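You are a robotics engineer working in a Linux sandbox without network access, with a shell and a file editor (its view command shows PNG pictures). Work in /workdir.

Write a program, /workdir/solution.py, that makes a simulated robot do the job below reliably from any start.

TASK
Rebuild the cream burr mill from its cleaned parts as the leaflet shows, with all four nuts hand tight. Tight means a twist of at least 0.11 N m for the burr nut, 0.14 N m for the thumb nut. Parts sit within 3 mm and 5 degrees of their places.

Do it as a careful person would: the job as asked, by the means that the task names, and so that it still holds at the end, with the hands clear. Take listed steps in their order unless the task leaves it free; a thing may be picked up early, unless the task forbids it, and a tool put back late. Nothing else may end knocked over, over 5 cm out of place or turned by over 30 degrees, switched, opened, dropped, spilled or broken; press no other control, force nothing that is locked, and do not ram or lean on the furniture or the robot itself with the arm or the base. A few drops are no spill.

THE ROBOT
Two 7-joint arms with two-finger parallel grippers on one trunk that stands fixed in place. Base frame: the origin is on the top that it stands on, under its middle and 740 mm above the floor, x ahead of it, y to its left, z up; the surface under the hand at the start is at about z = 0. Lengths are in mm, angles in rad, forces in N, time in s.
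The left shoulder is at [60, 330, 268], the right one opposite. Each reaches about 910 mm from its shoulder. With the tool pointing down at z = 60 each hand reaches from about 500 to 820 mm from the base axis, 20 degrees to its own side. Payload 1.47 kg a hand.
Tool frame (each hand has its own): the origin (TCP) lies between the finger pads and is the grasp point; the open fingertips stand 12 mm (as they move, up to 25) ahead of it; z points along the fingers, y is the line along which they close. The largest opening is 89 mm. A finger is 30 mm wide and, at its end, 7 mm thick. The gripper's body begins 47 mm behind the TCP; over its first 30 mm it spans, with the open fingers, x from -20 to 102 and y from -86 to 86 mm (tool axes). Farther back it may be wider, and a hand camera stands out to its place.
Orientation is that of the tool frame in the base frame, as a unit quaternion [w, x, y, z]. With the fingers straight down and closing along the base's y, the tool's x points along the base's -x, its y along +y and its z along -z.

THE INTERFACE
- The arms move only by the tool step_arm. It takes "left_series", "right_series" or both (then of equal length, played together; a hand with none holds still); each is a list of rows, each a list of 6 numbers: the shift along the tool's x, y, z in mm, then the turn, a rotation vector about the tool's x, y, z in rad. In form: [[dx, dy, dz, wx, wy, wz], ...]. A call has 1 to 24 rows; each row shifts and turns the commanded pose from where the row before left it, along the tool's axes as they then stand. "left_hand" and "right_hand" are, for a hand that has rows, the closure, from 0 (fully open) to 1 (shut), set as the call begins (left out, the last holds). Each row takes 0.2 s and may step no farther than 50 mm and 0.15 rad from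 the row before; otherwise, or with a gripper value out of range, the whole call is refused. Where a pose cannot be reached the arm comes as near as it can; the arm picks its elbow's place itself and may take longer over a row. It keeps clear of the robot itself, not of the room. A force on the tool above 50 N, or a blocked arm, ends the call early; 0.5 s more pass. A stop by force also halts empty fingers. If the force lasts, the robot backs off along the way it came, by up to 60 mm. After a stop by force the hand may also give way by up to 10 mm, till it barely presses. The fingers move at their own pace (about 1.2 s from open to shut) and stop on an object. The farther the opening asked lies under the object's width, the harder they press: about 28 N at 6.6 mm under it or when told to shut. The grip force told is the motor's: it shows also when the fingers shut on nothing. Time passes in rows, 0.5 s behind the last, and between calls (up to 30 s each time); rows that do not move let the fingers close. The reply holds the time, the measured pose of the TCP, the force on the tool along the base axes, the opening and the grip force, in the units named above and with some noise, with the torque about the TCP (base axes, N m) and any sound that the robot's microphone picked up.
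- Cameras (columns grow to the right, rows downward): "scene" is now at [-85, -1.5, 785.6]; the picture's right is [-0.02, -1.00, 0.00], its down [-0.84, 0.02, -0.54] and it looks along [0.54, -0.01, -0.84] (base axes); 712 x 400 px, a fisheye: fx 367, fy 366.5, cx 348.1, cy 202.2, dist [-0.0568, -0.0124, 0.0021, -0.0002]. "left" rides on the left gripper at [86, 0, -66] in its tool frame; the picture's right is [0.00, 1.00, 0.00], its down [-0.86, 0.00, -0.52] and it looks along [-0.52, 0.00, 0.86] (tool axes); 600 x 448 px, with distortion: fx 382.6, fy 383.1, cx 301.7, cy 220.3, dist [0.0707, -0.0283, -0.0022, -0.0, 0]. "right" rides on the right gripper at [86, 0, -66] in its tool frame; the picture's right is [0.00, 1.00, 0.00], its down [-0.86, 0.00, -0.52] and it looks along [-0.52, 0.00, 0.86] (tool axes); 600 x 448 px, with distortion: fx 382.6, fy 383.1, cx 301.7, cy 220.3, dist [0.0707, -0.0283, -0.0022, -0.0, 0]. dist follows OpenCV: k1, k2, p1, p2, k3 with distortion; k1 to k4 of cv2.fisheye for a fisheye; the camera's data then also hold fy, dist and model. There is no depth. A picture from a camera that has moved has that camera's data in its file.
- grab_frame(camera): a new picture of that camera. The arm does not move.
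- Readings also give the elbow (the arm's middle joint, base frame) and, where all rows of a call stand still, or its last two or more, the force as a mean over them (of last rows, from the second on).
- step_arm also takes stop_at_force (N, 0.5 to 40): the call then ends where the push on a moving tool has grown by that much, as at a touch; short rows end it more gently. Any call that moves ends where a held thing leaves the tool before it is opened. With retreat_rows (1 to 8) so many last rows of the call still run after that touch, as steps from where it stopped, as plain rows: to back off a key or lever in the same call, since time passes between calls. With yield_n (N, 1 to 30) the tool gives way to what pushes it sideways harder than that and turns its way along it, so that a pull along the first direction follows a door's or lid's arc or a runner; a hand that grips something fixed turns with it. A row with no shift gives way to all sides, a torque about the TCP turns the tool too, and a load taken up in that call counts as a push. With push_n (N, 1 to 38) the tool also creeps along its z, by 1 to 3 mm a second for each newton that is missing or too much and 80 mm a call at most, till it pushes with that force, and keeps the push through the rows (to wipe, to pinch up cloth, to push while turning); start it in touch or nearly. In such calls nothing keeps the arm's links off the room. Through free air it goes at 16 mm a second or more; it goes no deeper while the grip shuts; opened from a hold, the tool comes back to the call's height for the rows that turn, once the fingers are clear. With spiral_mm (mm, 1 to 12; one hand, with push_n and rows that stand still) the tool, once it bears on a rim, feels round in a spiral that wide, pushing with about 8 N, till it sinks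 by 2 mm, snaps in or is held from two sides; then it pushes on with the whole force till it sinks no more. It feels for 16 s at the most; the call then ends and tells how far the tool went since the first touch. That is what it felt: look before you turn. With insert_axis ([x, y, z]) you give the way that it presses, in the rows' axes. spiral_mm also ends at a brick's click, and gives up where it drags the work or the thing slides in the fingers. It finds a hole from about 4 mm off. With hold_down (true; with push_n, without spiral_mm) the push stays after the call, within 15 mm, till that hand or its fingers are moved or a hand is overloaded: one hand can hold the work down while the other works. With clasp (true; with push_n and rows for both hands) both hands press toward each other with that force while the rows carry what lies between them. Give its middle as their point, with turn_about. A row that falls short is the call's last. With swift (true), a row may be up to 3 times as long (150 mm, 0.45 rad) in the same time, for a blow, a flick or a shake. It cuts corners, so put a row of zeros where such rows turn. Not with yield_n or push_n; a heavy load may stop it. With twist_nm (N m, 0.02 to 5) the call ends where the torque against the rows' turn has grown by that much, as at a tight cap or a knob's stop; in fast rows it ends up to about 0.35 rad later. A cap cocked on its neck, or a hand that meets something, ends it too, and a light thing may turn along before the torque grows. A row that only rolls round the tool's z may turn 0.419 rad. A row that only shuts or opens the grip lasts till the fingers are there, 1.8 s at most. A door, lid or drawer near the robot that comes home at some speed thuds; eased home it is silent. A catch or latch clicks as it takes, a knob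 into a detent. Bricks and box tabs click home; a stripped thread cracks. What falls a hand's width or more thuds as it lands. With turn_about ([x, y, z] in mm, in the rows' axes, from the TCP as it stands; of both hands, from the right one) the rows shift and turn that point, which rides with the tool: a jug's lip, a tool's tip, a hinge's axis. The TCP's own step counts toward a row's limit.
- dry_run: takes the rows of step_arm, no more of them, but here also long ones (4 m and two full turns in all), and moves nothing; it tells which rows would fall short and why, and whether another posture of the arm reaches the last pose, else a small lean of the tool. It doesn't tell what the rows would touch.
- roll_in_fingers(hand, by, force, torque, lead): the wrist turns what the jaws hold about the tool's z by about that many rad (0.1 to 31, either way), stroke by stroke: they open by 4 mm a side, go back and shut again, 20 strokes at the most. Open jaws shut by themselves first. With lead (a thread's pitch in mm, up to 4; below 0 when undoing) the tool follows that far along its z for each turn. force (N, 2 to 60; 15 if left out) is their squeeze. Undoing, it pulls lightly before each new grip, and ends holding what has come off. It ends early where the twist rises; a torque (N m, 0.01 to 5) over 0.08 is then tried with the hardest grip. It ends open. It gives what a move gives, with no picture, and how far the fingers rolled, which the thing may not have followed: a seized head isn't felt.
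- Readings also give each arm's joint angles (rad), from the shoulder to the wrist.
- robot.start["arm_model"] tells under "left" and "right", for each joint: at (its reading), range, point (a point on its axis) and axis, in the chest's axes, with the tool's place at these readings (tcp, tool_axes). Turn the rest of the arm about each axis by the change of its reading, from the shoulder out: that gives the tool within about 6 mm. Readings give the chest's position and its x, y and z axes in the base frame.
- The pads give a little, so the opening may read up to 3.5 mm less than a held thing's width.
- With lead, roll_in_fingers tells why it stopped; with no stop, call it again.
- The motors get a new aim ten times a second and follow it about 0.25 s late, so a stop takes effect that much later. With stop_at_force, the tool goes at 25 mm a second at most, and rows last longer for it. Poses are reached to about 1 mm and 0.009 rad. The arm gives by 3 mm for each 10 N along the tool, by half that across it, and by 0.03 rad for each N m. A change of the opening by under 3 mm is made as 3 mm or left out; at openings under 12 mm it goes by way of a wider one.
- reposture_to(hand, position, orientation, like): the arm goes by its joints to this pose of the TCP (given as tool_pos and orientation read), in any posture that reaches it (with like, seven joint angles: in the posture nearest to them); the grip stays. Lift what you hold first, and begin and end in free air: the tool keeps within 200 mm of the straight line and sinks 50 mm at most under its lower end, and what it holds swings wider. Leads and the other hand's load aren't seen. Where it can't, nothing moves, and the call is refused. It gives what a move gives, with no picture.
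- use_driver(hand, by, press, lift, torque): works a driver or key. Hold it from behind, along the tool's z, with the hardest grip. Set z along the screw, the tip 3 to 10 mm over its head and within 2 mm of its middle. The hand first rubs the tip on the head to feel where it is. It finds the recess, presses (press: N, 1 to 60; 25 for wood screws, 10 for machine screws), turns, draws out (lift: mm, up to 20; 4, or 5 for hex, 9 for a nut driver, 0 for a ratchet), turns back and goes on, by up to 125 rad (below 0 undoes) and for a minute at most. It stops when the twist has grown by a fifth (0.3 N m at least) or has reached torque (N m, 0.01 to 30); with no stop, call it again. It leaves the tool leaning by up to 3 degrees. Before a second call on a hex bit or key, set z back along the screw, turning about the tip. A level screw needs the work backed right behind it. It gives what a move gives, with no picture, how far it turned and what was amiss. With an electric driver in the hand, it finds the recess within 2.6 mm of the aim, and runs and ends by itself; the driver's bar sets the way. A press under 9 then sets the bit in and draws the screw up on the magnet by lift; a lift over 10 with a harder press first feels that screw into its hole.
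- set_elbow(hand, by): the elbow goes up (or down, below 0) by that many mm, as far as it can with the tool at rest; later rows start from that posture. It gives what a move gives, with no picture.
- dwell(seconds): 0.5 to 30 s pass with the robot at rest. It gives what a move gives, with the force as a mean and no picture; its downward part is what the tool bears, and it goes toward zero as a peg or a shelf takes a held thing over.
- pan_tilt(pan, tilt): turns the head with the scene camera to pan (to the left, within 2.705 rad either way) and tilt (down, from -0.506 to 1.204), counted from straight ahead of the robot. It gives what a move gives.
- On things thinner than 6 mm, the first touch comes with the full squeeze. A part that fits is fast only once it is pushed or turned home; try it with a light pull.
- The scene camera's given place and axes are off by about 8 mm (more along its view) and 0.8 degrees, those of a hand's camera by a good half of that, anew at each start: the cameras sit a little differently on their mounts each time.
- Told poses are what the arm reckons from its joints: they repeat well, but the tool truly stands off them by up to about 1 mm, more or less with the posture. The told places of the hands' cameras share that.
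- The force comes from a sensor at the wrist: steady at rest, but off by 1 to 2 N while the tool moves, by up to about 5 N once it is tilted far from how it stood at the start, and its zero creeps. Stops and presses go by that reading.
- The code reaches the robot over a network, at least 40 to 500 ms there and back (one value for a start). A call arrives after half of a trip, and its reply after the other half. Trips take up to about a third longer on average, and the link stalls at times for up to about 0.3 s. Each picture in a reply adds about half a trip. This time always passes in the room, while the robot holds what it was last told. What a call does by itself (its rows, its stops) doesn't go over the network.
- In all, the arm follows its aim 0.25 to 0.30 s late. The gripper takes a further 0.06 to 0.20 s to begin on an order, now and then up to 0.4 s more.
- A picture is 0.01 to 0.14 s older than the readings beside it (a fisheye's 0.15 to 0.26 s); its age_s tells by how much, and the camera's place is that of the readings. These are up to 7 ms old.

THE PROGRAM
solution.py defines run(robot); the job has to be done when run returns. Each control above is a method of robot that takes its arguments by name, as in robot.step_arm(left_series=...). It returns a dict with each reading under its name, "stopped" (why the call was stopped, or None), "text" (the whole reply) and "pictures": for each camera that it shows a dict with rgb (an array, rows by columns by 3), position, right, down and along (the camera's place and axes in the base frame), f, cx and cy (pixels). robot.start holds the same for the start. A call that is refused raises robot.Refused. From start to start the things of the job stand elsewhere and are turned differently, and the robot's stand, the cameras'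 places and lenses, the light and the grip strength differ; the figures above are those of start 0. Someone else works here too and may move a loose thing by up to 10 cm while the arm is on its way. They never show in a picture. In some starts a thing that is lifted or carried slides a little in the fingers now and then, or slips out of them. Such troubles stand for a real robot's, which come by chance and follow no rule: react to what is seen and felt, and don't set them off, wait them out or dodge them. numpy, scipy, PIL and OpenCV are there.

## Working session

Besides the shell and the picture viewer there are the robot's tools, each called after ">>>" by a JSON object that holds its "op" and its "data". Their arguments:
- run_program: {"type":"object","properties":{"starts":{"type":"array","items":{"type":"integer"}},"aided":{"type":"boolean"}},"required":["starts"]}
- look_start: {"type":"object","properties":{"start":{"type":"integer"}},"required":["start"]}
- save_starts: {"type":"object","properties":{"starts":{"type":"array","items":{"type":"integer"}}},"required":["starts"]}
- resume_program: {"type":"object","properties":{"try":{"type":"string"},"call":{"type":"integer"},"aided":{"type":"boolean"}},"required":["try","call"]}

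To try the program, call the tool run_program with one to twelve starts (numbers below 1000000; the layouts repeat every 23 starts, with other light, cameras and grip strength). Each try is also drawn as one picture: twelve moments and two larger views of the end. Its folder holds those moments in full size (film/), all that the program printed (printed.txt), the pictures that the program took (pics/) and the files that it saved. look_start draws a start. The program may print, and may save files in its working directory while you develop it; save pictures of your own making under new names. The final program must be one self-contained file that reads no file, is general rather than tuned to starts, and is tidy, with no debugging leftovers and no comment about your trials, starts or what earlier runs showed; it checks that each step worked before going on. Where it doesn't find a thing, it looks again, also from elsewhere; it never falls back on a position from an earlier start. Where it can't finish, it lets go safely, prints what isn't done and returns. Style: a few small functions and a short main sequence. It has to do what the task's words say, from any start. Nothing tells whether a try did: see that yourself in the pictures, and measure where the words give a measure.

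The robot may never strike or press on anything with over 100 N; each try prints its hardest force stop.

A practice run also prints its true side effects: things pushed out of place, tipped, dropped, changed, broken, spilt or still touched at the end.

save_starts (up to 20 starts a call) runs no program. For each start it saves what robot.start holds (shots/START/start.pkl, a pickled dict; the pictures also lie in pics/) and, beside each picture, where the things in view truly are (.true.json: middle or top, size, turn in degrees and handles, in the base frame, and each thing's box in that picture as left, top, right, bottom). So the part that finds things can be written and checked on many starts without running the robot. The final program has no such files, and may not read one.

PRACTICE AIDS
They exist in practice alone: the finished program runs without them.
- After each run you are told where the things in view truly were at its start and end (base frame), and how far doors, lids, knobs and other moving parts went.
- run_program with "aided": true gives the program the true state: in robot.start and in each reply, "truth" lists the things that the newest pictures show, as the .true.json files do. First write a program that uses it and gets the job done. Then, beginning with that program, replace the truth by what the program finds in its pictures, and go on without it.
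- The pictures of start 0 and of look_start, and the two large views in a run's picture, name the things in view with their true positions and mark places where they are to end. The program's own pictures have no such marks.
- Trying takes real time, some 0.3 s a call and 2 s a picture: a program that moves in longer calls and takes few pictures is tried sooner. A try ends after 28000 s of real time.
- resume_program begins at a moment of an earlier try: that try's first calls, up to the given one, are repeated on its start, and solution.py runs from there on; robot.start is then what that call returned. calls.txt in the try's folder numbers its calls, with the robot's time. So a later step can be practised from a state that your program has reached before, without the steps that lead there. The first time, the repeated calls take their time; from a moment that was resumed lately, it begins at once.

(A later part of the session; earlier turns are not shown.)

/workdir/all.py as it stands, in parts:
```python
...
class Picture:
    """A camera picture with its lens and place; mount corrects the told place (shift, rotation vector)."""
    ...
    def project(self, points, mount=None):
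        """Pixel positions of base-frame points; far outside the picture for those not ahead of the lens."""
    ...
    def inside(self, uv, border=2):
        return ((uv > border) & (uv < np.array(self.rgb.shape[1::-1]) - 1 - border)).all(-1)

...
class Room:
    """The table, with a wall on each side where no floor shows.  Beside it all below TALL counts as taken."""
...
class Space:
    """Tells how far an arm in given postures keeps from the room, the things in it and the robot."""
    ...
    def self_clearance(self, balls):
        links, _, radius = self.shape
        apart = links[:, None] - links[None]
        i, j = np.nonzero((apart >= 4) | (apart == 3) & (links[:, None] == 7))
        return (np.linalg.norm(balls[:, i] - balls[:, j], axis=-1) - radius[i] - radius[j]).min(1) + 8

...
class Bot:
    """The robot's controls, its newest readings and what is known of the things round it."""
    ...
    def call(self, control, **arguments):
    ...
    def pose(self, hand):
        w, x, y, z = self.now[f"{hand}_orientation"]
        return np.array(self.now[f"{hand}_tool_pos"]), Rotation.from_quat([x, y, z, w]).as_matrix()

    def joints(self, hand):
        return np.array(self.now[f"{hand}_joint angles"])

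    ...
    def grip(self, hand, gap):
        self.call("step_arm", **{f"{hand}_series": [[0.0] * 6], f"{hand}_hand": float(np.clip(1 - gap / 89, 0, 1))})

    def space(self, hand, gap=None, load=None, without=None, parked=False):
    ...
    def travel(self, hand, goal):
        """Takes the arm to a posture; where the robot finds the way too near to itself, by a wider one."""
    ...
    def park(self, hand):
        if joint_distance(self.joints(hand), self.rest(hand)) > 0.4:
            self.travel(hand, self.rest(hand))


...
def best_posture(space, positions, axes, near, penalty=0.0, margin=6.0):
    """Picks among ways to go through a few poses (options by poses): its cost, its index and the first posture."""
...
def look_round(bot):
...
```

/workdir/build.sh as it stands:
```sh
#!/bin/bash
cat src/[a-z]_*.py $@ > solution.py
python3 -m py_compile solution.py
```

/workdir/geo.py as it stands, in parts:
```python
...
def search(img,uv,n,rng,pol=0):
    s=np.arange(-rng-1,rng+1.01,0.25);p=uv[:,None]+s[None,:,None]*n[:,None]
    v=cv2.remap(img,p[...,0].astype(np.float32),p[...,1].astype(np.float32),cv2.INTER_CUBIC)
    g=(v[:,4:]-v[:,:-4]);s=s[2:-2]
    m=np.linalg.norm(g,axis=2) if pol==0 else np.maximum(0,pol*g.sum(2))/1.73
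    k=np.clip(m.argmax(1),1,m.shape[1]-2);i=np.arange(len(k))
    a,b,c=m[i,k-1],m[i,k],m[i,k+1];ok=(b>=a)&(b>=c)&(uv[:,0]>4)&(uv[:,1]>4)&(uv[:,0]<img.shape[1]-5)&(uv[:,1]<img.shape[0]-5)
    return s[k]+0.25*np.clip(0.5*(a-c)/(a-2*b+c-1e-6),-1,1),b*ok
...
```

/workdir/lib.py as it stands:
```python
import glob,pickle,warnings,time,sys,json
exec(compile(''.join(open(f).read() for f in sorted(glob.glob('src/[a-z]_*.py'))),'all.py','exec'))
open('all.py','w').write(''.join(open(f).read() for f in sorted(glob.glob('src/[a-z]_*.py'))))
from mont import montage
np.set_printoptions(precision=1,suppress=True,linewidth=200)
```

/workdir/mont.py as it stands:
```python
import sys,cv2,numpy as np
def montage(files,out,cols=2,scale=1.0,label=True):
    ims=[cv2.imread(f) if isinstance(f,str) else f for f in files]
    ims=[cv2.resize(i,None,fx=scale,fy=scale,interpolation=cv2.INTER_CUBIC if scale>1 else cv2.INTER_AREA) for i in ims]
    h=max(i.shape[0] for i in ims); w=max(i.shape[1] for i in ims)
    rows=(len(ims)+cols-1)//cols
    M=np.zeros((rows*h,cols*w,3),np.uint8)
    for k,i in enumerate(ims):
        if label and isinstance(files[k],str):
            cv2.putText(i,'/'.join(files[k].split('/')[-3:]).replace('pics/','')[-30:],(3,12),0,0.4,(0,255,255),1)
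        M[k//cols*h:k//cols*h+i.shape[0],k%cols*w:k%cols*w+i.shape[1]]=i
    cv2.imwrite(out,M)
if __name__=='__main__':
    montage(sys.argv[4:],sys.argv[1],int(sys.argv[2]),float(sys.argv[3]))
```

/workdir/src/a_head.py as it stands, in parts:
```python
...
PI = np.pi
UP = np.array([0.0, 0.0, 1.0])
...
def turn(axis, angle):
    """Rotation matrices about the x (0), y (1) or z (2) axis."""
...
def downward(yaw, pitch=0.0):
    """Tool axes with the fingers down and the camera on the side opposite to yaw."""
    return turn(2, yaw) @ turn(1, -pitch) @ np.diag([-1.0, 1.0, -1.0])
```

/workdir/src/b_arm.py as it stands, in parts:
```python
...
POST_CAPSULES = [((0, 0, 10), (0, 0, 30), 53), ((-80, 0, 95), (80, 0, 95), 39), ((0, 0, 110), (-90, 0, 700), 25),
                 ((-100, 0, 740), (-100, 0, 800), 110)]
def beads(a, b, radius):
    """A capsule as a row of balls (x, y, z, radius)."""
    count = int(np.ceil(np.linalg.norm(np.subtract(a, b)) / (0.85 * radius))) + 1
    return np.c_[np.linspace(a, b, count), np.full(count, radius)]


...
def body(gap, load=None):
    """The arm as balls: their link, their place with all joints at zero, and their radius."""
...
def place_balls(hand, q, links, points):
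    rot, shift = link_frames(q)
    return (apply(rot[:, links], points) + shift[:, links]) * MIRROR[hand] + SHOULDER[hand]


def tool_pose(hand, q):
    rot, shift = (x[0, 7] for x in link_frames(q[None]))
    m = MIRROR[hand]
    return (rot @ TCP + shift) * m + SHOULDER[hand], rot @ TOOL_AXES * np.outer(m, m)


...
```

>>> {"op": "run_program", "data": {"starts": [0,1,2,3,4,6,7,8,9,10,11], "aided": true}}

```text
start 0: the program ran to its end; ended at 125 s after 95 calls; force stops 0; side effects: none; picture: runs/012_start0/film.png
truly, at the start (base frame, mm): burr mill middle [274.0, -129.0, 86.0], turned 32.0 degrees; dosing cup middle [151.0, 116.0, 26.0], turned 50.0 degrees; chute middle [102.0, 173.0, 17.0], turned 73.0 degrees; sweeper wheel middle [121.0, -246.0, 7.0], turned 1.0 degrees; cone burr middle [-52.0, -149.0, 10.0], turned 176.0 degrees; burr carrier middle [322.0, -512.0, 8.0], turned 143.0 degrees; ring burr middle [604.0, -549.0, 11.0], turned -174.0 degrees; spacer middle [416.0, -205.0, 8.0], turned -141.0 degrees; spacer middle [552.0, -478.0, 8.0], turned 43.0 degrees; spacer middle [407.0, -383.0, 8.0], turned 30.0 degrees; bean tube middle [55.0, -103.0, 35.0], turned 34.0 degrees; bean tube stopper middle [108.0, 36.0, 15.0], turned -155.0 degrees; burr nut middle [33.0, 92.0, 9.0], turned 97.0 degrees; thumb nut middle [258.0, -344.0, 13.0], turned 124.0 degrees; thumb nut middle [448.0, -296.0, 13.0], turned 81.0 degrees; thumb nut middle [402.0, -28.0, 13.0], turned -152.0 degrees
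truly, at the end (base frame, mm): burr mill middle [274.0, -129.0, 86.0], turned 32.0 degrees; dosing cup middle [151.0, 116.0, 26.0], turned 50.0 degrees; cone burr middle [-52.0, -149.0, 10.0], turned 176.0 degrees; bean tube middle [55.0, -103.0, 35.0], turned 34.0 degrees; bean tube stopper middle [108.0, 36.0, 15.0], turned -155.0 degrees; burr nut middle [33.0, 92.0, 9.0], turned 97.0 degrees
DQ [0.56 0.   0.   0.3  0.   0.9  0.  ] [ 0.25 -0.01  0.3   0.32  0.02  0.9  -0.01]
DQ [-0.58  0.06  0.    1.9  -0.    0.64  0.  ] [-0.32  0.06 -0.26  1.89  0.03  0.65 -0.01]
REF right [ 1.7  -1.08  0.    1.98  0.    1.7  -0.  ]
DQ [ 1.15 -0.05  0.    0.44  0.    0.92 -0.  ] [ 1.44 -0.05 -0.22  0.43 -0.08  0.92  0.02]
DQ [0.56 0.   0.   0.3  0.   0.9  0.  ] [ 1.13 -0.   -0.56  0.3  -0.01  0.9   0.  ]
DQ [ 0.85 -0.   -0.27  0.3  -0.01  0.9   0.  ] [ 1.13 -0.01 -0.55  0.3  -0.03  0.9   0.01]
DQ [0.56 0.   0.   0.3  0.   0.9  0.  ] [ 1.13 -0.01 -0.55  0.31 -0.02  0.9   0.  ]
DQ [ 0.84 -0.   -0.28  0.3  -0.    0.9  -0.  ] [ 1.12 -0.   -0.56  0.3   0.    0.9  -0.  ]
DQ [0.56 0.   0.   0.3  0.   0.9  0.  ] [ 1.12 -0.   -0.56  0.3   0.    0.9  -0.  ]
DQ [ 0.84  0.   -0.28  0.3   0.    0.9  -0.  ] [ 1.12 -0.   -0.56  0.3   0.    0.9  -0.  ]
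DQ [0.56 0.   0.   0.3  0.   0.9  0.  ] [ 1.12 -0.   -0.56  0.3   0.    0.9  -0.  ]
TROUBLE no free way for the arm
19

start 1: the program ran to its end; ended at 100 s after 75 calls; force stops 0; side effects: none; picture: runs/012_start1/film.png
truly, at the start (base frame, mm): burr mill middle [296.0, -222.0, 86.0], turned -45.0 degrees; dosing cup middle [97.0, -52.0, 26.0], turned -30.0 degrees; chute middle [51.0, -231.0, 17.0], turned 117.0 degrees; sweeper wheel middle [278.0, -88.0, 7.0], turned 43.0 degrees; cone burr middle [-90.0, -185.0, 10.0], turned -77.0 degrees; burr carrier middle [539.0, -358.0, 8.0], turned 46.0 degrees; ring burr middle [477.0, -543.0, 11.0], turned 63.0 degrees; spacer middle [458.0, -204.0, 8.0], turned -22.0 degrees; bean tube middle [131.0, 57.0, 35.0], turned 40.0 degrees; bean tube stopper middle [77.0, 141.0, 15.0], turned -172.0 degrees; burr nut middle [370.0, 23.0, 9.0], turned 113.0 degrees; thumb nut middle [376.0, -562.0, 13.0], turned -106.0 degrees; thumb nut middle [392.0, -323.0, 13.0], turned -153.0 degrees; thumb nut middle [488.0, -172.0, 13.0], turned 123.0 degrees
truly, at the end (base frame, mm): burr mill middle [296.0, -222.0, 86.0], turned -45.0 degrees; dosing cup middle [97.0, -52.0, 26.0], turned -30.0 degrees; chute middle [51.0, -231.0, 17.0], turned 117.0 degrees; sweeper wheel middle [278.0, -88.0, 7.0], turned 43.0 degrees; cone burr middle [-90.0, -185.0, 10.0], turned -77.0 degrees; burr carrier middle [539.0, -358.0, 8.0], turned 46.0 degrees; spacer middle [176.0, -368.0, 8.0], turned -161.0 degrees; spacer middle [230.0, -396.0, 8.0], turned -106.0 degrees; bean tube middle [131.0, 57.0, 35.0], turned 40.0 degrees; bean tube stopper middle [77.0, 141.0, 15.0], turned -172.0 degrees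; burr nut middle [370.0, 23.0, 9.0], turned 113.0 degrees; thumb nut middle [392.0, -323.0, 13.0], turned -153.0 degrees; thumb nut middle [488.0, -172.0, 13.0], turned 123.0 degrees
DQ [0.54 0.   0.   0.3  0.   0.9  0.  ] [ 0.25  0.01  0.32  0.28 -0.03  0.91  0.  ]
DQ [ 1.43 -1.07  0.03  2.13  0.02  1.53 -0.02] [ 2.41 -0.62 -0.22  1.71  2.64 -1.61 -2.54]
DQ [ 1.92 -1.15  0.02  2.05  0.01  1.7  -0.01] [ 2.42 -0.66 -0.04  1.65  2.88 -1.65 -2.79]
DQ [0.54 0.   0.   0.3  0.   0.9  0.  ] [ 0.8  -0.   -0.25  0.3  -0.    0.9  -0.  ]
TROUBLE no free way for the arm
18

start 2: the program ran to its end; ended at 173 s after 112 calls; force stops 0; side effects: none; picture: runs/012_start2/film.png
truly, at the start (base frame, mm): burr mill middle [416.0, -218.0, 86.0], turned -106.0 degrees; dosing cup middle [135.0, -108.0, 26.0], turned -9.0 degrees; chute middle [544.0, -63.0, 17.0], turned 77.0 degrees; sweeper wheel middle [317.0, -91.0, 7.0], turned -90.0 degrees; cone burr middle [184.0, -222.0, 10.0], turned 46.0 degrees; burr carrier middle [354.0, -415.0, 8.0], turned 48.0 degrees; spacer middle [448.0, -506.0, 8.0], turned 155.0 degrees; bean tube middle [422.0, 234.0, 35.0], turned -76.0 degrees; bean tube stopper middle [328.0, 176.0, 15.0], turned 106.0 degrees; burr nut middle [177.0, 42.0, 9.0], turned 14.0 degrees; thumb nut middle [374.0, -593.0, 13.0], turned 116.0 degrees; thumb nut middle [363.0, -646.0, 13.0], turned 77.0 degrees; leaflet middle [583.0, -607.0, 133.0], turned -93.0 degrees
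truly, at the end (base frame, mm): burr mill middle [416.0, -218.0, 86.0], turned -106.0 degrees; dosing cup middle [135.0, -108.0, 26.0], turned -9.0 degrees; chute middle [544.0, -63.0, 17.0], turned 77.0 degrees; sweeper wheel middle [317.0, -91.0, 7.0], turned -90.0 degrees; cone burr middle [184.0, -222.0, 10.0], turned 46.0 degrees; burr carrier middle [354.0, -415.0, 8.0], turned 48.0 degrees; ring burr middle [232.0, -391.0, 11.0], turned 110.0 degrees; spacer middle [448.0, -506.0, 8.0], turned 155.0 degrees; spacer middle [168.0, -386.0, 8.0], turned -153.0 degrees; spacer middle [175.0, -603.0, 8.0], turned -117.0 degrees; bean tube middle [422.0, 234.0, 35.0], turned -76.0 degrees; bean tube stopper middle [328.0, 176.0, 15.0], turned 106.0 degrees; burr nut middle [177.0, 42.0, 9.0], turned 14.0 degrees; thumb nut middle [374.0, -593.0, 13.0], turned 116.0 degrees; thumb nut middle [363.0, -646.0, 13.0], turned 77.0 degrees
DQ [ 0.2   0.01 -0.    1.95 -0.    0.64  0.  ] [-0.15  0.01  0.35  1.95 -0.    0.64  0.  ]
DQ [0.23 0.   0.   0.3  0.   0.9  0.  ] [ 0.5   0.03 -0.32  0.25  0.05  0.92 -0.01]
30

start 3: the program ran to its end; ended at 158 s after 119 calls; force stops 0; side effects: none; picture: runs/012_start3/film.png
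truly, at the start (base frame, mm): burr mill middle [365.0, 142.0, 86.0], turned -87.0 degrees; dosing cup middle [148.0, 52.0, 26.0], turned 135.0 degrees; chute middle [137.0, 205.0, 17.0], turned 161.0 degrees; burr carrier middle [425.0, -86.0, 8.0], turned -59.0 degrees; ring burr middle [430.0, -290.0, 11.0], turned -151.0 degrees; spacer middle [325.0, -300.0, 8.0], turned -16.0 degrees; bean tube middle [314.0, 635.0, 35.0], turned -32.0 degrees; bean tube stopper middle [437.0, 297.0, 15.0], turned -35.0 degrees; burr nut middle [423.0, 555.0, 9.0], turned 60.0 degrees; thumb nut middle [134.0, -55.0, 13.0], turned -128.0 degrees; thumb nut middle [222.0, 1.0, 13.0], turned -174.0 degrees; thumb nut middle [267.0, -175.0, 13.0], turned -108.0 degrees; leaflet middle [658.0, -113.0, 133.0], turned -87.0 degrees
truly, at the end (base frame, mm): burr mill middle [365.0, 142.0, 86.0], turned -87.0 degrees; dosing cup middle [148.0, 52.0, 26.0], turned 135.0 degrees; chute middle [137.0, 205.0, 17.0], turned 161.0 degrees; sweeper wheel middle [353.0, 480.0, 7.0], turned 59.0 degrees; cone burr middle [279.0, 459.0, 10.0], turned -73.0 degrees; burr carrier middle [425.0, -86.0, 8.0], turned -59.0 degrees; ring burr middle [430.0, -290.0, 11.0], turned -151.0 degrees; spacer middle [325.0, -300.0, 8.0], turned -16.0 degrees; bean tube stopper middle [437.0, 297.0, 15.0], turned -35.0 degrees; thumb nut middle [134.0, -55.0, 13.0], turned -128.0 degrees; thumb nut middle [222.0, 1.0, 13.0], turned -174.0 degrees; thumb nut middle [267.0, -175.0, 13.0], turned -108.0 degrees
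DQ [1.06 0.   0.   0.3  0.   0.9  0.  ] [ 0.77 -0.01  0.27  0.32  0.02  0.89 -0.  ]
DQ [ 1.12 -0.03 -0.    2.    0.    0.63 -0.  ] [ 0.76 -0.03  0.35  2.    0.03  0.63 -0.02]
32

start 4: the program ran to its end; ended at 178 s after 126 calls; force stops 0; side effects: none; picture: runs/012_start4/film.png
truly, at the start (base frame, mm): burr mill middle [357.0, -27.0, 86.0], turned -32.0 degrees; dosing cup middle [133.0, -142.0, 26.0], turned 150.0 degrees; chute middle [-38.0, 125.0, 17.0], turned -111.0 degrees; sweeper wheel middle [74.0, -56.0, 7.0], turned 17.0 degrees; cone burr middle [204.0, -233.0, 10.0], turned -167.0 degrees; burr carrier middle [486.0, -204.0, 8.0], turned -19.0 degrees; ring burr middle [401.0, -410.0, 11.0], turned 25.0 degrees; spacer middle [372.0, -181.0, 8.0], turned -90.0 degrees; spacer middle [273.0, -207.0, 8.0], turned 94.0 degrees; spacer middle [563.0, -336.0, 8.0], turned -17.0 degrees; bean tube middle [168.0, -27.0, 35.0], turned 25.0 degrees; bean tube stopper middle [86.0, 78.0, 15.0], turned -83.0 degrees; burr nut middle [206.0, -91.0, 9.0], turned 118.0 degrees; thumb nut middle [427.0, -325.0, 13.0], turned -125.0 degrees; thumb nut middle [454.0, -516.0, 13.0], turned 16.0 degrees; thumb nut middle [672.0, -349.0, 13.0], turned -99.0 degrees
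truly, at the end (base frame, mm): burr mill middle [357.0, -27.0, 86.0], turned -32.0 degrees; dosing cup middle [133.0, -142.0, 26.0], turned 150.0 degrees; chute middle [-38.0, 125.0, 17.0], turned -111.0 degrees; sweeper wheel middle [74.0, -56.0, 7.0], turned 17.0 degrees; cone burr middle [204.0, -233.0, 10.0], turned -167.0 degrees; burr carrier middle [486.0, -204.0, 8.0], turned -19.0 degrees; ring burr middle [401.0, -410.0, 11.0], turned 25.0 degrees; bean tube middle [168.0, -27.0, 35.0], turned 25.0 degrees; bean tube stopper middle [86.0, 78.0, 15.0], turned -83.0 degrees; burr nut middle [206.0, -91.0, 9.0], turned 118.0 degrees; thumb nut middle [427.0, -325.0, 13.0], turned -125.0 degrees; thumb nut middle [454.0, -516.0, 13.0], turned 16.0 degrees; thumb nut middle [672.0, -349.0, 13.0], turned -99.0 degrees
DQ [ 2.54 -0.95  0.03  1.41  0.03  1.41 -0.02] [ 1.43 -0.84 -0.25  1.32  1.11  1.87 -0.58]
32

start 6: the program ran to its end; ended at 146 s after 117 calls; force stops 0; side effects: none; picture: runs/012_start6/film.png
truly, at the start (base frame, mm): burr mill middle [295.0, 213.0, 86.0], turned -71.0 degrees; dosing cup middle [176.0, 380.0, 26.0], turned 122.0 degrees; chute middle [276.0, 361.0, 17.0], turned -171.0 degrees; sweeper wheel middle [84.0, 656.0, 7.0], turned -146.0 degrees; cone burr middle [388.0, 676.0, 10.0], turned -7.0 degrees; burr carrier middle [329.0, 40.0, 8.0], turned 84.0 degrees; ring burr middle [176.0, 41.0, 11.0], turned -82.0 degrees; spacer middle [340.0, 412.0, 8.0], turned 143.0 degrees; spacer middle [381.0, 346.0, 8.0], turned 9.0 degrees; bean tube middle [289.0, 695.0, 35.0], turned 19.0 degrees; bean tube stopper middle [139.0, 221.0, 15.0], turned 91.0 degrees; burr nut middle [161.0, 515.0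, 9.0], turned -25.0 degrees; thumb nut middle [217.0, -143.0, 13.0], turned 43.0 degrees; thumb nut middle [233.0, 10.0, 13.0], turned 72.0 degrees; thumb nut middle [119.0, -159.0, 13.0], turned -101.0 degrees; leaflet middle [547.0, -58.0, 133.0], turned -84.0 degrees
truly, at the end (base frame, mm): burr mill middle [295.0, 213.0, 86.0], turned -71.0 degrees; dosing cup middle [176.0, 380.0, 26.0], turned 122.0 degrees; chute middle [276.0, 361.0, 17.0], turned -171.0 degrees; sweeper wheel middle [84.0, 656.0, 7.0], turned -146.0 degrees; burr carrier middle [329.0, 40.0, 8.0], turned 84.0 degrees; ring burr middle [176.0, 41.0, 11.0], turned -82.0 degrees; bean tube stopper middle [139.0, 221.0, 15.0], turned 91.0 degrees; thumb nut middle [217.0, -143.0, 13.0], turned 43.0 degrees; thumb nut middle [233.0, 10.0, 13.0], turned 72.0 degrees; thumb nut middle [119.0, -159.0, 13.0], turned -101.0 degrees
DQ [1.15 0.   0.   0.3  0.   0.9  0.  ] [ 0.84 -0.    0.3   0.3   0.    0.9   0.  ]
DQ [0.28 0.   0.   0.3  0.   0.9  0.  ] [ 0.53  0.01 -0.27  0.28  0.02  0.91  0.  ]
DQ [0.28 0.   0.   0.3  0.   0.9  0.  ] [ 0.63  0.02 -0.4   0.27  0.05  0.91 -0.01]
DQ [0.28 0.   0.   0.3  0.   0.9  0.  ] [ 0.65  0.01 -0.38  0.29  0.02  0.9  -0.01]
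DQ [0.28 0.   0.   0.3  0.   0.9  0.  ] [ 0.59 -0.01 -0.29  0.32 -0.01  0.9   0.  ]
31

start 7: the program ran to its end; ended at 197 s after 123 calls; force stops 0; side effects: none; picture: runs/012_start7/film.png
truly, at the start (base frame, mm): burr mill middle [380.0, -203.0, 86.0], turned -72.0 degrees; dosing cup middle [225.0, 29.0, 26.0], turned -78.0 degrees; chute middle [158.0, 203.0, 17.0], turned -100.0 degrees; sweeper wheel middle [258.0, -60.0, 7.0], turned -173.0 degrees; cone burr middle [516.0, -73.0, 10.0], turned -8.0 degrees; burr carrier middle [421.0, -398.0, 8.0], turned -127.0 degrees; ring burr middle [272.0, -486.0, 11.0], turned -36.0 degrees; spacer middle [365.0, -534.0, 8.0], turned 122.0 degrees; spacer middle [403.0, -638.0, 8.0], turned 94.0 degrees; spacer middle [114.0, -543.0, 8.0], turned 71.0 degrees; bean tube middle [335.0, 112.0, 35.0], turned 134.0 degrees; bean tube stopper middle [426.0, 238.0, 15.0], turned -104.0 degrees; burr nut middle [513.0, 78.0, 9.0], turned -32.0 degrees; thumb nut middle [239.0, -145.0, 13.0], turned -15.0 degrees; thumb nut middle [201.0, -372.0, 13.0], turned -76.0 degrees; thumb nut middle [237.0, -320.0, 13.0], turned 21.0 degrees
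truly, at the end (base frame, mm): burr mill middle [380.0, -203.0, 86.0], turned -72.0 degrees; dosing cup middle [225.0, 29.0, 26.0], turned -78.0 degrees; chute middle [158.0, 203.0, 17.0], turned -100.0 degrees; sweeper wheel middle [258.0, -60.0, 7.0], turned -173.0 degrees; cone burr middle [516.0, -73.0, 10.0], turned -8.0 degrees; burr carrier middle [421.0, -398.0, 8.0], turned -127.0 degrees; ring burr middle [272.0, -486.0, 11.0], turned -36.0 degrees; spacer middle [365.0, -534.0, 8.0], turned 122.0 degrees; spacer middle [403.0, -638.0, 8.0], turned 94.0 degrees; bean tube middle [335.0, 112.0, 35.0], turned 134.0 degrees; bean tube stopper middle [426.0, 238.0, 15.0], turned -104.0 degrees; burr nut middle [513.0, 78.0, 9.0], turned -32.0 degrees; thumb nut middle [239.0, -145.0, 13.0], turned -15.0 degrees; thumb nut middle [201.0, -372.0, 13.0], turned -76.0 degrees; thumb nut middle [237.0, -320.0, 13.0], turned 21.0 degrees
DQ [0.42 0.   0.   0.3  0.   0.9  0.  ] [-0.02  0.    0.45  0.29 -0.02  0.9   0.  ]
DQ [0.42 0.   0.   0.3  0.   0.9  0.  ] [-0.01  0.01  0.46  0.28 -0.04  0.9   0.01]
DQ [0.42 0.   0.   0.3  0.   0.9  0.  ] [-0.01  0.01  0.46  0.28 -0.04  0.91  0.01]
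DQ [0.42 0.   0.   0.3  0.   0.9  0.  ] [ 0.67 -0.01 -0.23  0.32 -0.03  0.9   0.01]
32

start 8: the program ran to its end; ended at 212 s after 122 calls; force stops 0; side effects: none; picture: runs/012_start8/film.png
truly, at the start (base frame, mm): burr mill middle [267.0, 251.0, 86.0], turned 46.0 degrees; dosing cup middle [531.0, 230.0, 26.0], turned -178.0 degrees; chute middle [157.0, 180.0, 17.0], turned 63.0 degrees; sweeper wheel middle [420.0, 137.0, 7.0], turned 90.0 degrees; cone burr middle [-38.0, 151.0, 10.0], turned 64.0 degrees; burr carrier middle [475.0, 381.0, 8.0], turned -55.0 degrees; ring burr middle [582.0, 412.0, 11.0], turned 135.0 degrees; spacer middle [576.0, 538.0, 8.0], turned -32.0 degrees; bean tube middle [191.0, 110.0, 35.0], turned 137.0 degrees; bean tube stopper middle [72.0, -144.0, 15.0], turned -100.0 degrees; burr nut middle [146.0, -92.0, 9.0], turned -22.0 degrees; thumb nut middle [448.0, 525.0, 13.0], turned -163.0 degrees; thumb nut middle [411.0, 319.0, 13.0], turned 153.0 degrees; leaflet middle [209.0, 642.0, 133.0], turned 48.0 degrees
truly, at the end (base frame, mm): burr mill middle [267.0, 251.0, 86.0], turned 46.0 degrees; dosing cup middle [531.0, 230.0, 26.0], turned -178.0 degrees; chute middle [157.0, 180.0, 17.0], turned 63.0 degrees; sweeper wheel middle [420.0, 137.0, 7.0], turned 90.0 degrees; cone burr middle [-38.0, 151.0, 10.0], turned 64.0 degrees; burr carrier middle [475.0, 381.0, 8.0], turned -55.0 degrees; ring burr middle [582.0, 412.0, 11.0], turned 135.0 degrees; bean tube middle [191.0, 110.0, 35.0], turned 137.0 degrees; bean tube stopper middle [72.0, -144.0, 15.0], turned -100.0 degrees; burr nut middle [146.0, -92.0, 9.0], turned -22.0 degrees; thumb nut middle [411.0, 319.0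, 13.0], turned 153.0 degrees
DQ [ 0.65  0.01  0.03  1.95 -0.01  0.64  0.01] [ 0.34  0.01  0.34  1.95 -0.01  0.64  0.01]
DQ [ 0.01  0.03 -0.15  0.81  0.02  0.82 -0.  ] [ 0.26  0.03 -0.41  0.81  0.03  0.82 -0.01]
DQ [0.28 0.   0.   0.3  0.   0.9  0.  ] [ 0.51  0.03 -0.27  0.26  0.04  0.91 -0.01]
31

start 9: the program ran to its end; ended at 177 s after 132 calls; force stops 0; side effects: none; picture: runs/012_start9/film.png
truly, at the start (base frame, mm): burr mill middle [227.0, 262.0, 86.0], turned 46.0 degrees; dosing cup middle [29.0, 180.0, 26.0], turned 82.0 degrees; chute middle [432.0, 172.0, 17.0], turned 126.0 degrees; sweeper wheel middle [315.0, 367.0, 7.0], turned 27.0 degrees; cone burr middle [358.0, 182.0, 10.0], turned -23.0 degrees; burr carrier middle [727.0, 364.0, 8.0], turned -28.0 degrees; ring burr middle [395.0, 505.0, 11.0], turned -124.0 degrees; spacer middle [442.0, 292.0, 8.0], turned -71.0 degrees; spacer middle [594.0, 355.0, 8.0], turned -54.0 degrees; spacer middle [515.0, 563.0, 8.0], turned 174.0 degrees; bean tube middle [191.0, 26.0, 35.0], turned 58.0 degrees; bean tube stopper middle [348.0, 31.0, 15.0], turned -89.0 degrees; burr nut middle [143.0, -30.0, 9.0], turned 159.0 degrees; thumb nut middle [555.0, 547.0, 13.0], turned 94.0 degrees; thumb nut middle [349.0, 414.0, 13.0], turned 133.0 degrees; thumb nut middle [455.0, 63.0, 13.0], turned 24.0 degrees
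truly, at the end (base frame, mm): burr mill middle [227.0, 262.0, 86.0], turned 46.0 degrees; dosing cup middle [29.0, 180.0, 26.0], turned 82.0 degrees; chute middle [432.0, 172.0, 17.0], turned 126.0 degrees; sweeper wheel middle [315.0, 367.0, 7.0], turned 27.0 degrees; cone burr middle [358.0, 182.0, 10.0], turned -23.0 degrees; burr carrier middle [727.0, 364.0, 8.0], turned -28.0 degrees; ring burr middle [395.0, 505.0, 11.0], turned -124.0 degrees; bean tube middle [191.0, 26.0, 35.0], turned 58.0 degrees; bean tube stopper middle [348.0, 31.0, 15.0], turned -89.0 degrees; burr nut middle [143.0, -30.0, 9.0], turned 159.0 degrees; thumb nut middle [349.0, 414.0, 13.0], turned 133.0 degrees; thumb nut middle [455.0, 63.0, 13.0], turned 24.0 degrees
DQ [1.26 0.   0.   0.3  0.   0.9  0.  ] [ 0.9  -0.02  0.33  0.33  0.03  0.89 -0.  ]
DQ [1.26 0.   0.   0.3  0.   0.9  0.  ] [ 0.92  0.    0.35  0.3  -0.02  0.9   0.01]
DQ [1.26 0.   0.   0.3  0.   0.9  0.  ] [ 0.9  -0.02  0.33  0.33  0.04  0.89 -0.  ]
DQ [1.26 0.   0.   0.3  0.   0.9  0.  ] [ 0.9  -0.02  0.33  0.33  0.04  0.89 -0.  ]
DQ [1.26 0.   0.   0.3  0.   0.9  0.  ] [ 0.9  -0.02  0.33  0.33  0.03  0.89 -0.  ]
DQ [1.26 0.   0.   0.3  0.   0.9  0.  ] [ 0.9  -0.02  0.33  0.33  0.03  0.89 -0.  ]
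DQ [1.26 0.   0.   0.3  0.   0.9  0.  ] [ 0.95  0.01  0.33  0.28 -0.03  0.91  0.01]
DQ [1.26 0.   0.   0.3  0.   0.9  0.  ] [ 0.96  0.02  0.34  0.27 -0.04  0.91  0.01]
DQ [1.26 0.   0.   0.3  0.   0.9  0.  ] [ 0.96  0.02  0.34  0.27 -0.04  0.91  0.01]
29

start 10: the program ran to its end; ended at 166 s after 114 calls; force stops 0; side effects: none; picture: runs/012_start10/film.png
truly, at the start (base frame, mm): burr mill middle [417.0, 159.0, 86.0], turned -80.0 degrees; dosing cup middle [133.0, 17.0, 26.0], turned -118.0 degrees; chute middle [261.0, 172.0, 17.0], turned 138.0 degrees; sweeper wheel middle [401.0, 459.0, 7.0], turned -14.0 degrees; cone burr middle [512.0, 556.0, 10.0], turned -166.0 degrees; burr carrier middle [326.0, -24.0, 8.0], turned -80.0 degrees; ring burr middle [197.0, -163.0, 11.0], turned 17.0 degrees; bean tube middle [527.0, 390.0, 35.0], turned -155.0 degrees; bean tube stopper middle [378.0, 303.0, 15.0], turned -2.0 degrees; burr nut middle [538.0, 293.0, 9.0], turned -83.0 degrees; thumb nut middle [313.0, -225.0, 13.0], turned -53.0 degrees; thumb nut middle [349.0, -306.0, 13.0], turned 180.0 degrees; thumb nut middle [428.0, -61.0, 13.0], turned -33.0 degrees; leaflet middle [602.0, -231.0, 133.0], turned -86.0 degrees
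truly, at the end (base frame, mm): burr mill middle [417.0, 159.0, 86.0], turned -80.0 degrees; dosing cup middle [133.0, 17.0, 26.0], turned -118.0 degrees; chute middle [261.0, 172.0, 17.0], turned 138.0 degrees; sweeper wheel middle [401.0, 459.0, 7.0], turned -14.0 degrees; cone burr middle [512.0, 556.0, 10.0], turned -166.0 degrees; burr carrier middle [326.0, -24.0, 8.0], turned -80.0 degrees; ring burr middle [197.0, -163.0, 11.0], turned 17.0 degrees; spacer middle [405.0, -362.0, 8.0], turned 6.0 degrees; bean tube middle [527.0, 390.0, 35.0], turned -155.0 degrees; bean tube stopper middle [378.0, 303.0, 15.0], turned -2.0 degrees; thumb nut middle [313.0, -225.0, 13.0], turned -53.0 degrees; thumb nut middle [349.0, -306.0, 13.0], turned 180.0 degrees; thumb nut middle [428.0, -61.0, 13.0], turned -33.0 degrees
DQ [0.97 0.   0.   0.3  0.   0.9  0.  ] [ 0.68  0.01  0.3   0.29 -0.02  0.9   0.01]
30

start 11: the program ran to its end; ended at 165 s after 131 calls; force stops 0; side effects: none; picture: runs/012_start11/film.png
truly, at the start (base frame, mm): burr mill middle [366.0, -60.0, 86.0], turned -43.0 degrees; dosing cup middle [81.0, -156.0, 26.0], turned 144.0 degrees; chute middle [239.0, -12.0, 17.0], turned 71.0 degrees; sweeper wheel middle [340.0, 95.0, 7.0], turned -97.0 degrees; cone burr middle [115.0, -250.0, 10.0], turned -35.0 degrees; burr carrier middle [198.0, -396.0, 8.0], turned 120.0 degrees; ring burr middle [494.0, -348.0, 11.0], turned 17.0 degrees; spacer middle [518.0, -117.0, 8.0], turned 45.0 degrees; spacer middle [385.0, -263.0, 8.0], turned 150.0 degrees; spacer middle [532.0, -512.0, 8.0], turned -131.0 degrees; bean tube middle [43.0, 149.0, 35.0], turned -96.0 degrees; bean tube stopper middle [-108.0, -90.0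, 15.0], turned -139.0 degrees; burr nut middle [75.0, 45.0, 9.0], turned -36.0 degrees; thumb nut middle [201.0, -107.0, 13.0], turned 1.0 degrees; thumb nut middle [597.0, -360.0, 13.0], turned 177.0 degrees; thumb nut middle [344.0, -351.0, 13.0], turned 15.0 degrees
truly, at the end (base frame, mm): burr mill middle [366.0, -60.0, 86.0], turned -43.0 degrees; dosing cup middle [81.0, -156.0, 26.0], turned 144.0 degrees; chute middle [239.0, -12.0, 17.0], turned 71.0 degrees; sweeper wheel middle [340.0, 95.0, 7.0], turned -97.0 degrees; cone burr middle [115.0, -250.0, 10.0], turned -35.0 degrees; burr carrier middle [198.0, -396.0, 8.0], turned 120.0 degrees; ring burr middle [494.0, -348.0, 11.0], turned 17.0 degrees; spacer middle [385.0, -263.0, 8.0], turned 150.0 degrees; spacer middle [532.0, -512.0, 8.0], turned -131.0 degrees; bean tube middle [43.0, 149.0, 35.0], turned -96.0 degrees; bean tube stopper middle [-108.0, -90.0, 15.0], turned -139.0 degrees; burr nut middle [75.0, 45.0, 9.0], turned -36.0 degrees; thumb nut middle [201.0, -107.0, 13.0], turned 1.0 degrees; thumb nut middle [597.0, -360.0, 13.0], turned 177.0 degrees; thumb nut middle [344.0, -351.0, 13.0], turned 15.0 degrees
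DQ [ 0.42  0.01  0.07  1.95 -0.    0.64  0.  ] [ 0.14  0.01  0.35  1.96 -0.01  0.63  0.01]
DQ [0.71 0.   0.   0.3  0.   0.9  0.  ] [ 1.16  0.   -0.46  0.3   0.01  0.91 -0.  ]
34
```

```bash
cd /workdir
cat > t6.py <<'EOF'
from lib import *
post=np.vstack([beads(*c) for c in POST_CAPSULES])
sh=body(89)
for h,q in (('right',[1.43,-1.07,0.03,2.13,0.02,1.53,-0.02]),('right',[1.92,-1.15,0.02,2.05,0.01,1.7,-0.01]),('right',[1.7,-1.08,0,1.98,0,1.7,0]),('right',[2.54,-0.95,0.03,1.41,0.03,1.41,-0.02]),('left',[2.57,-0.32,0,1.53,0,0.93,0]),('left',[2.5,-0.4,0,1.98,0,0.8,0])):
    q=np.array(q);b=place_balls(h,q[None],*sh[:2])[0]
    d=cdist(b,post[:,:3])-post[:,3]-sh[2][:,None];i,j=np.unravel_index(d.argmin(),d.shape)
    sp=Space(h,sh,None,None,[])
    print(tool_pose(h,q)[0],tool_pose(h,q)[1][:,2],d.min().round(),sh[0][i],b[i],post[j],sp.self_clearance(b[None]),'elbow',b[sh[0]==3][-1])
EOF
python3 t6.py; grep -i "fall short" -r runs/007_start2/printed.txt | head -5 | cut -c1-500; cat runs/012_start1/calls.txt | sed -n 20,60p | awk '{printf "%s:%s ", $2, substr($4,1,3)}'
```

```text
[  76.7 -107.2  519.2] [ 0.1  0.5 -0.9] 86.0 7 [ 78.5 -67.2 631.8] [-100.    0.  740.  110.] [167.2] elbow [  95.3 -568.4  456.1]
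[  -5.2 -176.6  536.8] [-0.2  0.5 -0.9] 51.0 7 [ -21.8 -139.   649. ] [-100.    0.  740.  110.] [151.9] elbow [ 208.8 -537.2  436.4]
[  37.  -152.7  553.7] [-0.1  0.5 -0.9] 55.0 7 [  31.7 -112.   665.9] [-100.    0.  740.  110.] [151.9] elbow [ 159.6 -552.9  452. ]
[ -62.3 -273.7  822. ] [-0.8  0.5 -0.3] 119.0 7 [ -40.1 -229.5  830.5] [-100.    0.  800.  110.] [177.] elbow [ 269.3 -390.7  482.4]
[-360.2   59.7  687.1] [-0.7 -0.5 -0.5] 3.0 5 [-124.7  145.8  757.6] [-100.    0.  740.  110.] [201.2] elbow [133.9 294.3 562.5]
[-342.8   29.1  506.5] [-0.6 -0.4 -0.7] 16.0 5 [-133.   117.2  632.6] [-100.    0.  740.  110.] [203.6] elbow [154.9 313.5 558.1]
{'stopped': None, 'text': 'right hand would fall short: row 1 (row 1: joint 2, 4 at its end (1 is at the shoulder); short by 25.0 mm and 0.0 rad; another posture of the arm reaches the last pose)', 'right hand would fall short': 'row 1 (row 1: joint 2, 4 at its end (1 is at the shoulder); short by 25.0 mm and 0.0 rad; another posture of the arm reaches the last pose)', 'truth': [{'name': 'burr mill', 'centre': [416.0, -218.0, 86.0], 'size': [124.0, 194.0, 171.0], 'yaw': -106.0, 'tilt': 0, 'foot_
{'stopped': None, 'text': 'right hand would fall short: row 1 (row 1: joint 2, 4 at its end (1 is at the shoulder); short by 28.0 mm and 0.0 rad; another posture of the arm reaches the last pose)', 'right hand would fall short': 'row 1 (row 1: joint 2, 4 at its end (1 is at the shoulder); short by 28.0 mm and 0.0 rad; another posture of the arm reaches the last pose)', 'truth': [{'name': 'burr mill', 'centre': [416.0, -218.0, 86.0], 'size': [124.0, 194.0, 171.0], 'yaw': -106.0, 'tilt': 0, 'foot_
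24.9:rep 27.3:rep 27.4:gra 28.8:rep 30.0:rep 31.3:rep 31.4:gra 33.2:rep 34.8:rep 36.5:rep 38.2:rep 40.5:rep 42.0:rep 42.1:gra 43.6:rep 45.1:rep 45.2:gra 47.4:rep 48.7:rep 50.0:rep 50.1:gra 52.2:rep 53.7:rep 53.8:gra 55.8:rep 57.0:rep 57.1:gra 58.4:rep 59.8:rep 59.9:gra 62.0:rep 63.3:rep 63.4:gra 65.3:rep 69.5:rep 70.6:rep 75.5:rep 76.8:rep 79.1:rep 79.2:gra 82.2:rep 
```

```bash
cd /workdir; cat > x2.py <<'EOF'
import pickle,re
np.set_printoptions(precision=2,suppress=True,linewidth=200)
def run(robot):
    bot=Bot(robot)
    bot.room=Room(look_round(bot));bot.call('pan_tilt',pan=0,tilt=0.98)
    bot.park('left');h='right'
    out=[]
    def probe(p0,R,d,n=23,step=9.):
        here,now=bot.pose(h)
        first=np.r_[now.T@(p0-here),Rotation.from_matrix(now.T@R).as_rotvec()].tolist()
        t=bot.call('dry_run',right_series=[first]+[np.r_[R.T@d*step,0,0,0].tolist()]*n)['text']
        m=re.search(r'row (\d+)',t) if 'fall short' in t else None
        k=int(m.group(1)) if m else 99
        out.append((p0,R,d,k,t))
        return (p0+d*step*(k-1.5)).round(),t[t.find('(')+1:][:70]
    # fingers shut, pointing at the post
    bot.grip(h,0)
    for az in (-0.3,-0.9):
        d=-np.array([np.cos(az),np.sin(az),0]);R=downward(az+PI,1.3)@turn(2,PI*0)
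        c,i,q=best_posture(bot.space(h),np.array([[-d*200+UP*450]]),R,bot.joints(h));print(c,q)
        if q is None: continue
        bot.travel(h,q)
        for z in (100,200,300,400,500,600,700,800,900):
            print('point',az,z,*probe(-d*150+UP*z-[z*0.11,0,0],R,d))
    for az,zs in ((0,(30,150,300,450,600)),(-0.8,(30,150,300,450,600)),(-1.57,(30,150,300,450,600)),(-2.4,(30,150,300))):
        d=-np.array([np.cos(az),np.sin(az),0]);R=downward(az+PI)
        c,i,q=best_posture(bot.space(h),np.array([[-d*190+UP*330]]),R,bot.joints(h));print(c,q)
        if q is None: continue
        bot.travel(h,q)
        for z in zs: print('down',az,z,*probe(-d*190+UP*z,R,d,step=8))
    pickle.dump(out,open('probe.pkl','wb'))
EOF
./build.sh x2.py
```

```text
(no output)
```

>>> {"op": "run_program", "data": {"starts": [1], "aided": true}}

```text
start 1: the program ran to its end; ended at 51 s after 67 calls; force stops 0; side effects: none; picture: runs/013_start1/film.png
truly, at the start (base frame, mm): burr mill middle [296.0, -222.0, 86.0], turned -45.0 degrees; dosing cup middle [97.0, -52.0, 26.0], turned -30.0 degrees; chute middle [51.0, -231.0, 17.0], turned 117.0 degrees; sweeper wheel middle [278.0, -88.0, 7.0], turned 43.0 degrees; cone burr middle [-90.0, -185.0, 10.0], turned -77.0 degrees; burr carrier middle [539.0, -358.0, 8.0], turned 46.0 degrees; ring burr middle [477.0, -543.0, 11.0], turned 63.0 degrees; spacer middle [458.0, -204.0, 8.0], turned -22.0 degrees; bean tube middle [131.0, 57.0, 35.0], turned 40.0 degrees; bean tube stopper middle [77.0, 141.0, 15.0], turned -172.0 degrees; burr nut middle [370.0, 23.0, 9.0], turned 113.0 degrees; thumb nut middle [376.0, -562.0, 13.0], turned -106.0 degrees; thumb nut middle [392.0, -323.0, 13.0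], turned -153.0 degrees; thumb nut middle [488.0, -172.0, 13.0], turned 123.0 degrees
truly, at the end (base frame, mm): burr mill middle [296.0, -222.0, 86.0], turned -45.0 degrees; dosing cup middle [97.0, -52.0, 26.0], turned -30.0 degrees; chute middle [51.0, -231.0, 17.0], turned 117.0 degrees; sweeper wheel middle [278.0, -88.0, 7.0], turned 43.0 degrees; cone burr middle [-90.0, -185.0, 10.0], turned -77.0 degrees; burr carrier middle [539.0, -358.0, 8.0], turned 46.0 degrees; ring burr middle [477.0, -543.0, 11.0], turned 63.0 degrees; spacer middle [458.0, -204.0, 8.0], turned -22.0 degrees; bean tube middle [131.0, 57.0, 35.0], turned 40.0 degrees; bean tube stopper middle [77.0, 141.0, 15.0], turned -172.0 degrees; burr nut middle [370.0, 23.0, 9.0], turned 113.0 degrees; thumb nut middle [376.0, -562.0, 13.0], turned -106.0 degrees; thumb nut middle [392.0, -323.0, 13.0], turned -153.0 degrees; thumb nut middle [488.0, -172.0, 13.0], turned 123.0 degrees
ld meet the robot's body; short by 7.0 mm and 0.0 ra
point -0.9 200 [  74. -121.  200.] row 1: the arm would meet the robot's body; short by 65.0 mm and 0.0 r
point -0.9 300 [  63. -121.  300.] row 1: the arm would meet the robot's body; short by 9.0 mm and 0.0 ra
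point -0.9 400 [-37.  -8. 400.] row 17: the arm would meet the robot's body; short by 7.0 mm and 0.0 r
point -0.9 500 [-82.  34. 500.] row 23: the arm would meet the robot's body; short by 5.0 mm and 0.0 r
point -0.9 600 [-518.  570.  600.] every row is in reach
point -0.9 700 [-529.  570.  700.] every row is in reach
point -0.9 800 [-54. -43. 800.] row 12: the arm would meet the robot's body; short by 8.0 mm and 0.0 r
point -0.9 900 [-126.   34.  900.] row 23: the arm would meet the robot's body; short by 6.0 mm and 0.0 r
0.36492640868905085 [ 1.2  -0.42  0.    2.16 -0.    1.41  1.2 ]
down 0 30 [74.  0. 30.] row 16: the arm would meet the robot's body; short by 3.0 mm and 0.0 r
down 0 150 [ 42.   0. 150.] row 20: the arm would meet the robot's body; short by 4.0 mm and 0.0 r
down 0 300 [-590.    0.  300.] every row is in reach
down 0 450 [-590.    0.  450.] every row is in reach
down 0 600 [-590.    0.  600.] every row is in reach
0.15559969398518855 [ 1.21 -0.95  0.    2.47  0.    1.62  2.01]
down -0.8 30 [ 46. -47.  30.] row 17: the arm would meet the robot's body; short by 11.0 mm and 0.0 
down -0.8 150 [ 29. -30. 150.] row 20: the arm would meet the robot's body; short by 11.0 mm and 0.0 
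down -0.8 300 [-411.  423.  300.] every row is in reach
down -0.8 450 [-411.  423.  450.] every row is in reach
down -0.8 600 [-411.  423.  600.] every row is in reach
0.3061390327112504 [ 1.97 -1.15  0.    2.53  0.    1.76 -2.74]
down -1.57 30 [   0. -194.   30.] row 1: the arm would meet the robot's body; short by 192.0 mm and 0.0 
down -1.57 150 [   0. -194.  150.] row 1: the arm would meet the robot's body; short by 55.0 mm and 0.0 r
down -1.57 300 [  0. -18. 300.] row 23: the arm would meet the robot's body; short by 8.0 mm and 0.0 r
down -1.57 450 [ -0. 590. 450.] every row is in reach
down -1.57 600 [ -0. 590. 600.] every row is in reach
0.17288355116472512 [ 2.35 -0.67  0.    2.33  0.    1.48 -1.53]
down -2.4 30 [-60. -55.  30.] row 15: the arm would meet the robot's body; short by 9.0 mm and 0.0 r
down -2.4 150 [-72. -66. 150.] row 13: the arm would meet the robot's body; short by 9.0 mm and 0.0 r
down -2.4 300 [-66. -61. 300.] row 14: the arm would meet the robot's body; short by 8.0 mm and 0.0 r
```

```bash
cd /workdir; head -14 runs/013_start1/printed.txt | cut -c1-120; python3 - <<'EOF'
from lib import *
P=pickle.load(open('runs/012_start1/pics.pkl','rb'))+pickle.load(open('runs/011_start5/pics.pkl','rb'))+pickle.load(open('runs/012_start4/pics.pkl','rb'))
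ims=[]
for c,d,n in P:
    if c=='scene': continue
    p=Picture(d,np.zeros(6));uv=p.project(np.array([[-60.,0,100],[60,0,100]]))
    if p.inside(uv,60).all():
        im=d['rgb'][...,::-1].copy()
        for b in np.vstack([beads(*c) for c in POST_CAPSULES[:3]]):
            u=p.project(b[None,:3])[0];r=b[3]*382/np.linalg.norm(b[:3]-p.told_place)
            if u[0]>-500: cv2.circle(im,tuple(u.astype(int)),int(r),(0,255,0),1)
        ims.append(im)
print(len(ims));montage(ims[:6],'v/a.png',3,0.8)
EOF
```

```text
1.6453281028341389 [ 0.66 -0.16 -0.23  1.97  0.95  2.24  0.99]
point -0.3 100 [ 51. -19. 100.] row 11: the arm would meet the robot's body; short by 7.0 mm and 0.0 r
point -0.3 200 [ 14. -11. 200.] row 14: the arm would meet the robot's body; short by 9.0 mm and 0.0 r
point -0.3 300 [ -6.  -8. 300.] row 15: the arm would meet the robot's body; short by 3.0 mm and 0.0 r
point -0.3 400 [-34.  -3. 400.] row 17: the arm would meet the robot's body; short by 6.0 mm and 0.0 r
point -0.3 500 [-62.   2. 500.] row 19: the arm would meet the robot's body; short by 8.0 mm and 0.0 r
point -0.3 600 [-90.   8. 600.] row 21: the arm would meet the robot's body; short by 9.0 mm and 0.0 r
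point -0.3 700 [-119.   13.  700.] row 23: the arm would meet the robot's body; short by 9.0 mm and 0.0 r
point -0.3 800 [-44. -14. 800.] row 13: the arm would meet the robot's body; short by 3.0 mm and 0.0 r
point -0.3 900 [ 49. -46. 900.] row 1: the arm is stretched; short by 60.0 mm and 0.0 rad; no clear po
1.4542610363039614 [ 0.03 -0.89 -0.18  2.53  1.    2.25  1.23]
point -0.9 100 [  79. -114.  100.] row 2: the arm would meet the robot's body; short by 7.0 mm and 0.0 ra
point -0.9 200 [  74. -121.  200.] row 1: the arm would meet the robot's body; short by 65.0 mm and 0.0 r
point -0.9 300 [  63. -121.  300.] row 1: the arm would meet the robot's body; short by 9.0 mm and 0.0 ra
0Traceback (most recent call last):
  File "<stdin>", line 13, in <module>
  File "/workdir/mont.py", line 5, in montage
    h=max(i.shape[0] for i in ims); w=max(i.shape[1] for i in ims)
ValueError: max() iterable argument is empty
```

```bash
cd /workdir; cat e5.py | head -30; python3 - <<'EOF'
from lib import *
P=pickle.load(open('runs/009_start14/pics.pkl','rb'))
print([n for n,_,_ in P])
ims=[]
for c,d,n in P:
    if 'post' not in c: continue
    p=Picture(d,np.zeros(6))
    im=(255*(d['rgb'][...,::-1]/255.)**0.7).astype(np.uint8).copy()
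    for z in range(0,801,100):
        for x,col in ((-0.13*max(0,z-100),(0,255,0)),(35-0.28*z,(0,0,255))):
            u=p.project(np.array([[x,0,z]]))[0]
            if u[0]>-500: cv2.circle(im,tuple(u.astype(int)),3,col,-1)
    ims.append(im)
print(len(ims));montage(ims[:6],'v/a.png',3,0.9)
EOF
```

```text
def run(robot):
    b=Bot(robot); P=[]
    def snap(name,h):
        b.upd(robot.dwell(seconds=0.5))
        rep=robot.grab_frame(camera=h)
        P.append((name,rep['pictures'][h],dict(b.last,pictures=None)))
    jgo(b,'left',[330,250,350],down(2.))
    h='right'
    b.upd(robot.pan_tilt(pan=0,tilt=1.2))
    b.go(h,[330,-420,420])
    for c,az,el,d in (([0,0,150],0,1.3,520),([0,0,600],0,1.57,520),([0,0,150],-0.7,1.3,520),([0,0,650],-0.7,1.45,560)):
        p,R=view(c,az,el,d,-0.15)
        if jgo(b,h,p,R): snap('post',h)
    jgo(b,h,[330,-300,450],down(2.))
    for yaw,gp in ((-np.pi/2,0),(0.2,0),(0.2,1)):
        jgo(b,'left',[330,170,400],down(yaw+(0 if yaw>0 else 0)))
        b.upd(robot.step_arm(left_series=[[0]*6],left_hand=gp))
        p,R=view([330,170,500],-np.pi/2,1.5,400,-0.2)
        if jgo(b,h,p,R): snap('grip',h)
    b.upd(robot.step_arm(left_series=[[0]*6],left_hand=0))
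    for pp,yaw in (([420,280,250],2.),([200,100,250],2.)):
        jgo(b,'left',pp,down(yaw))
        p,R=view([200,300,400],-np.pi/2+0.1,1.5,700,-0.2)
        if jgo(b,h,p,R): snap('arm',h)
        snap('arm','scene')
    pickle.dump(P,open('pics.pkl','wb'))
['post', 'post', 'grip', 'grip', 'grip', 'arm', 'arm', 'arm', 'arm']
2
```

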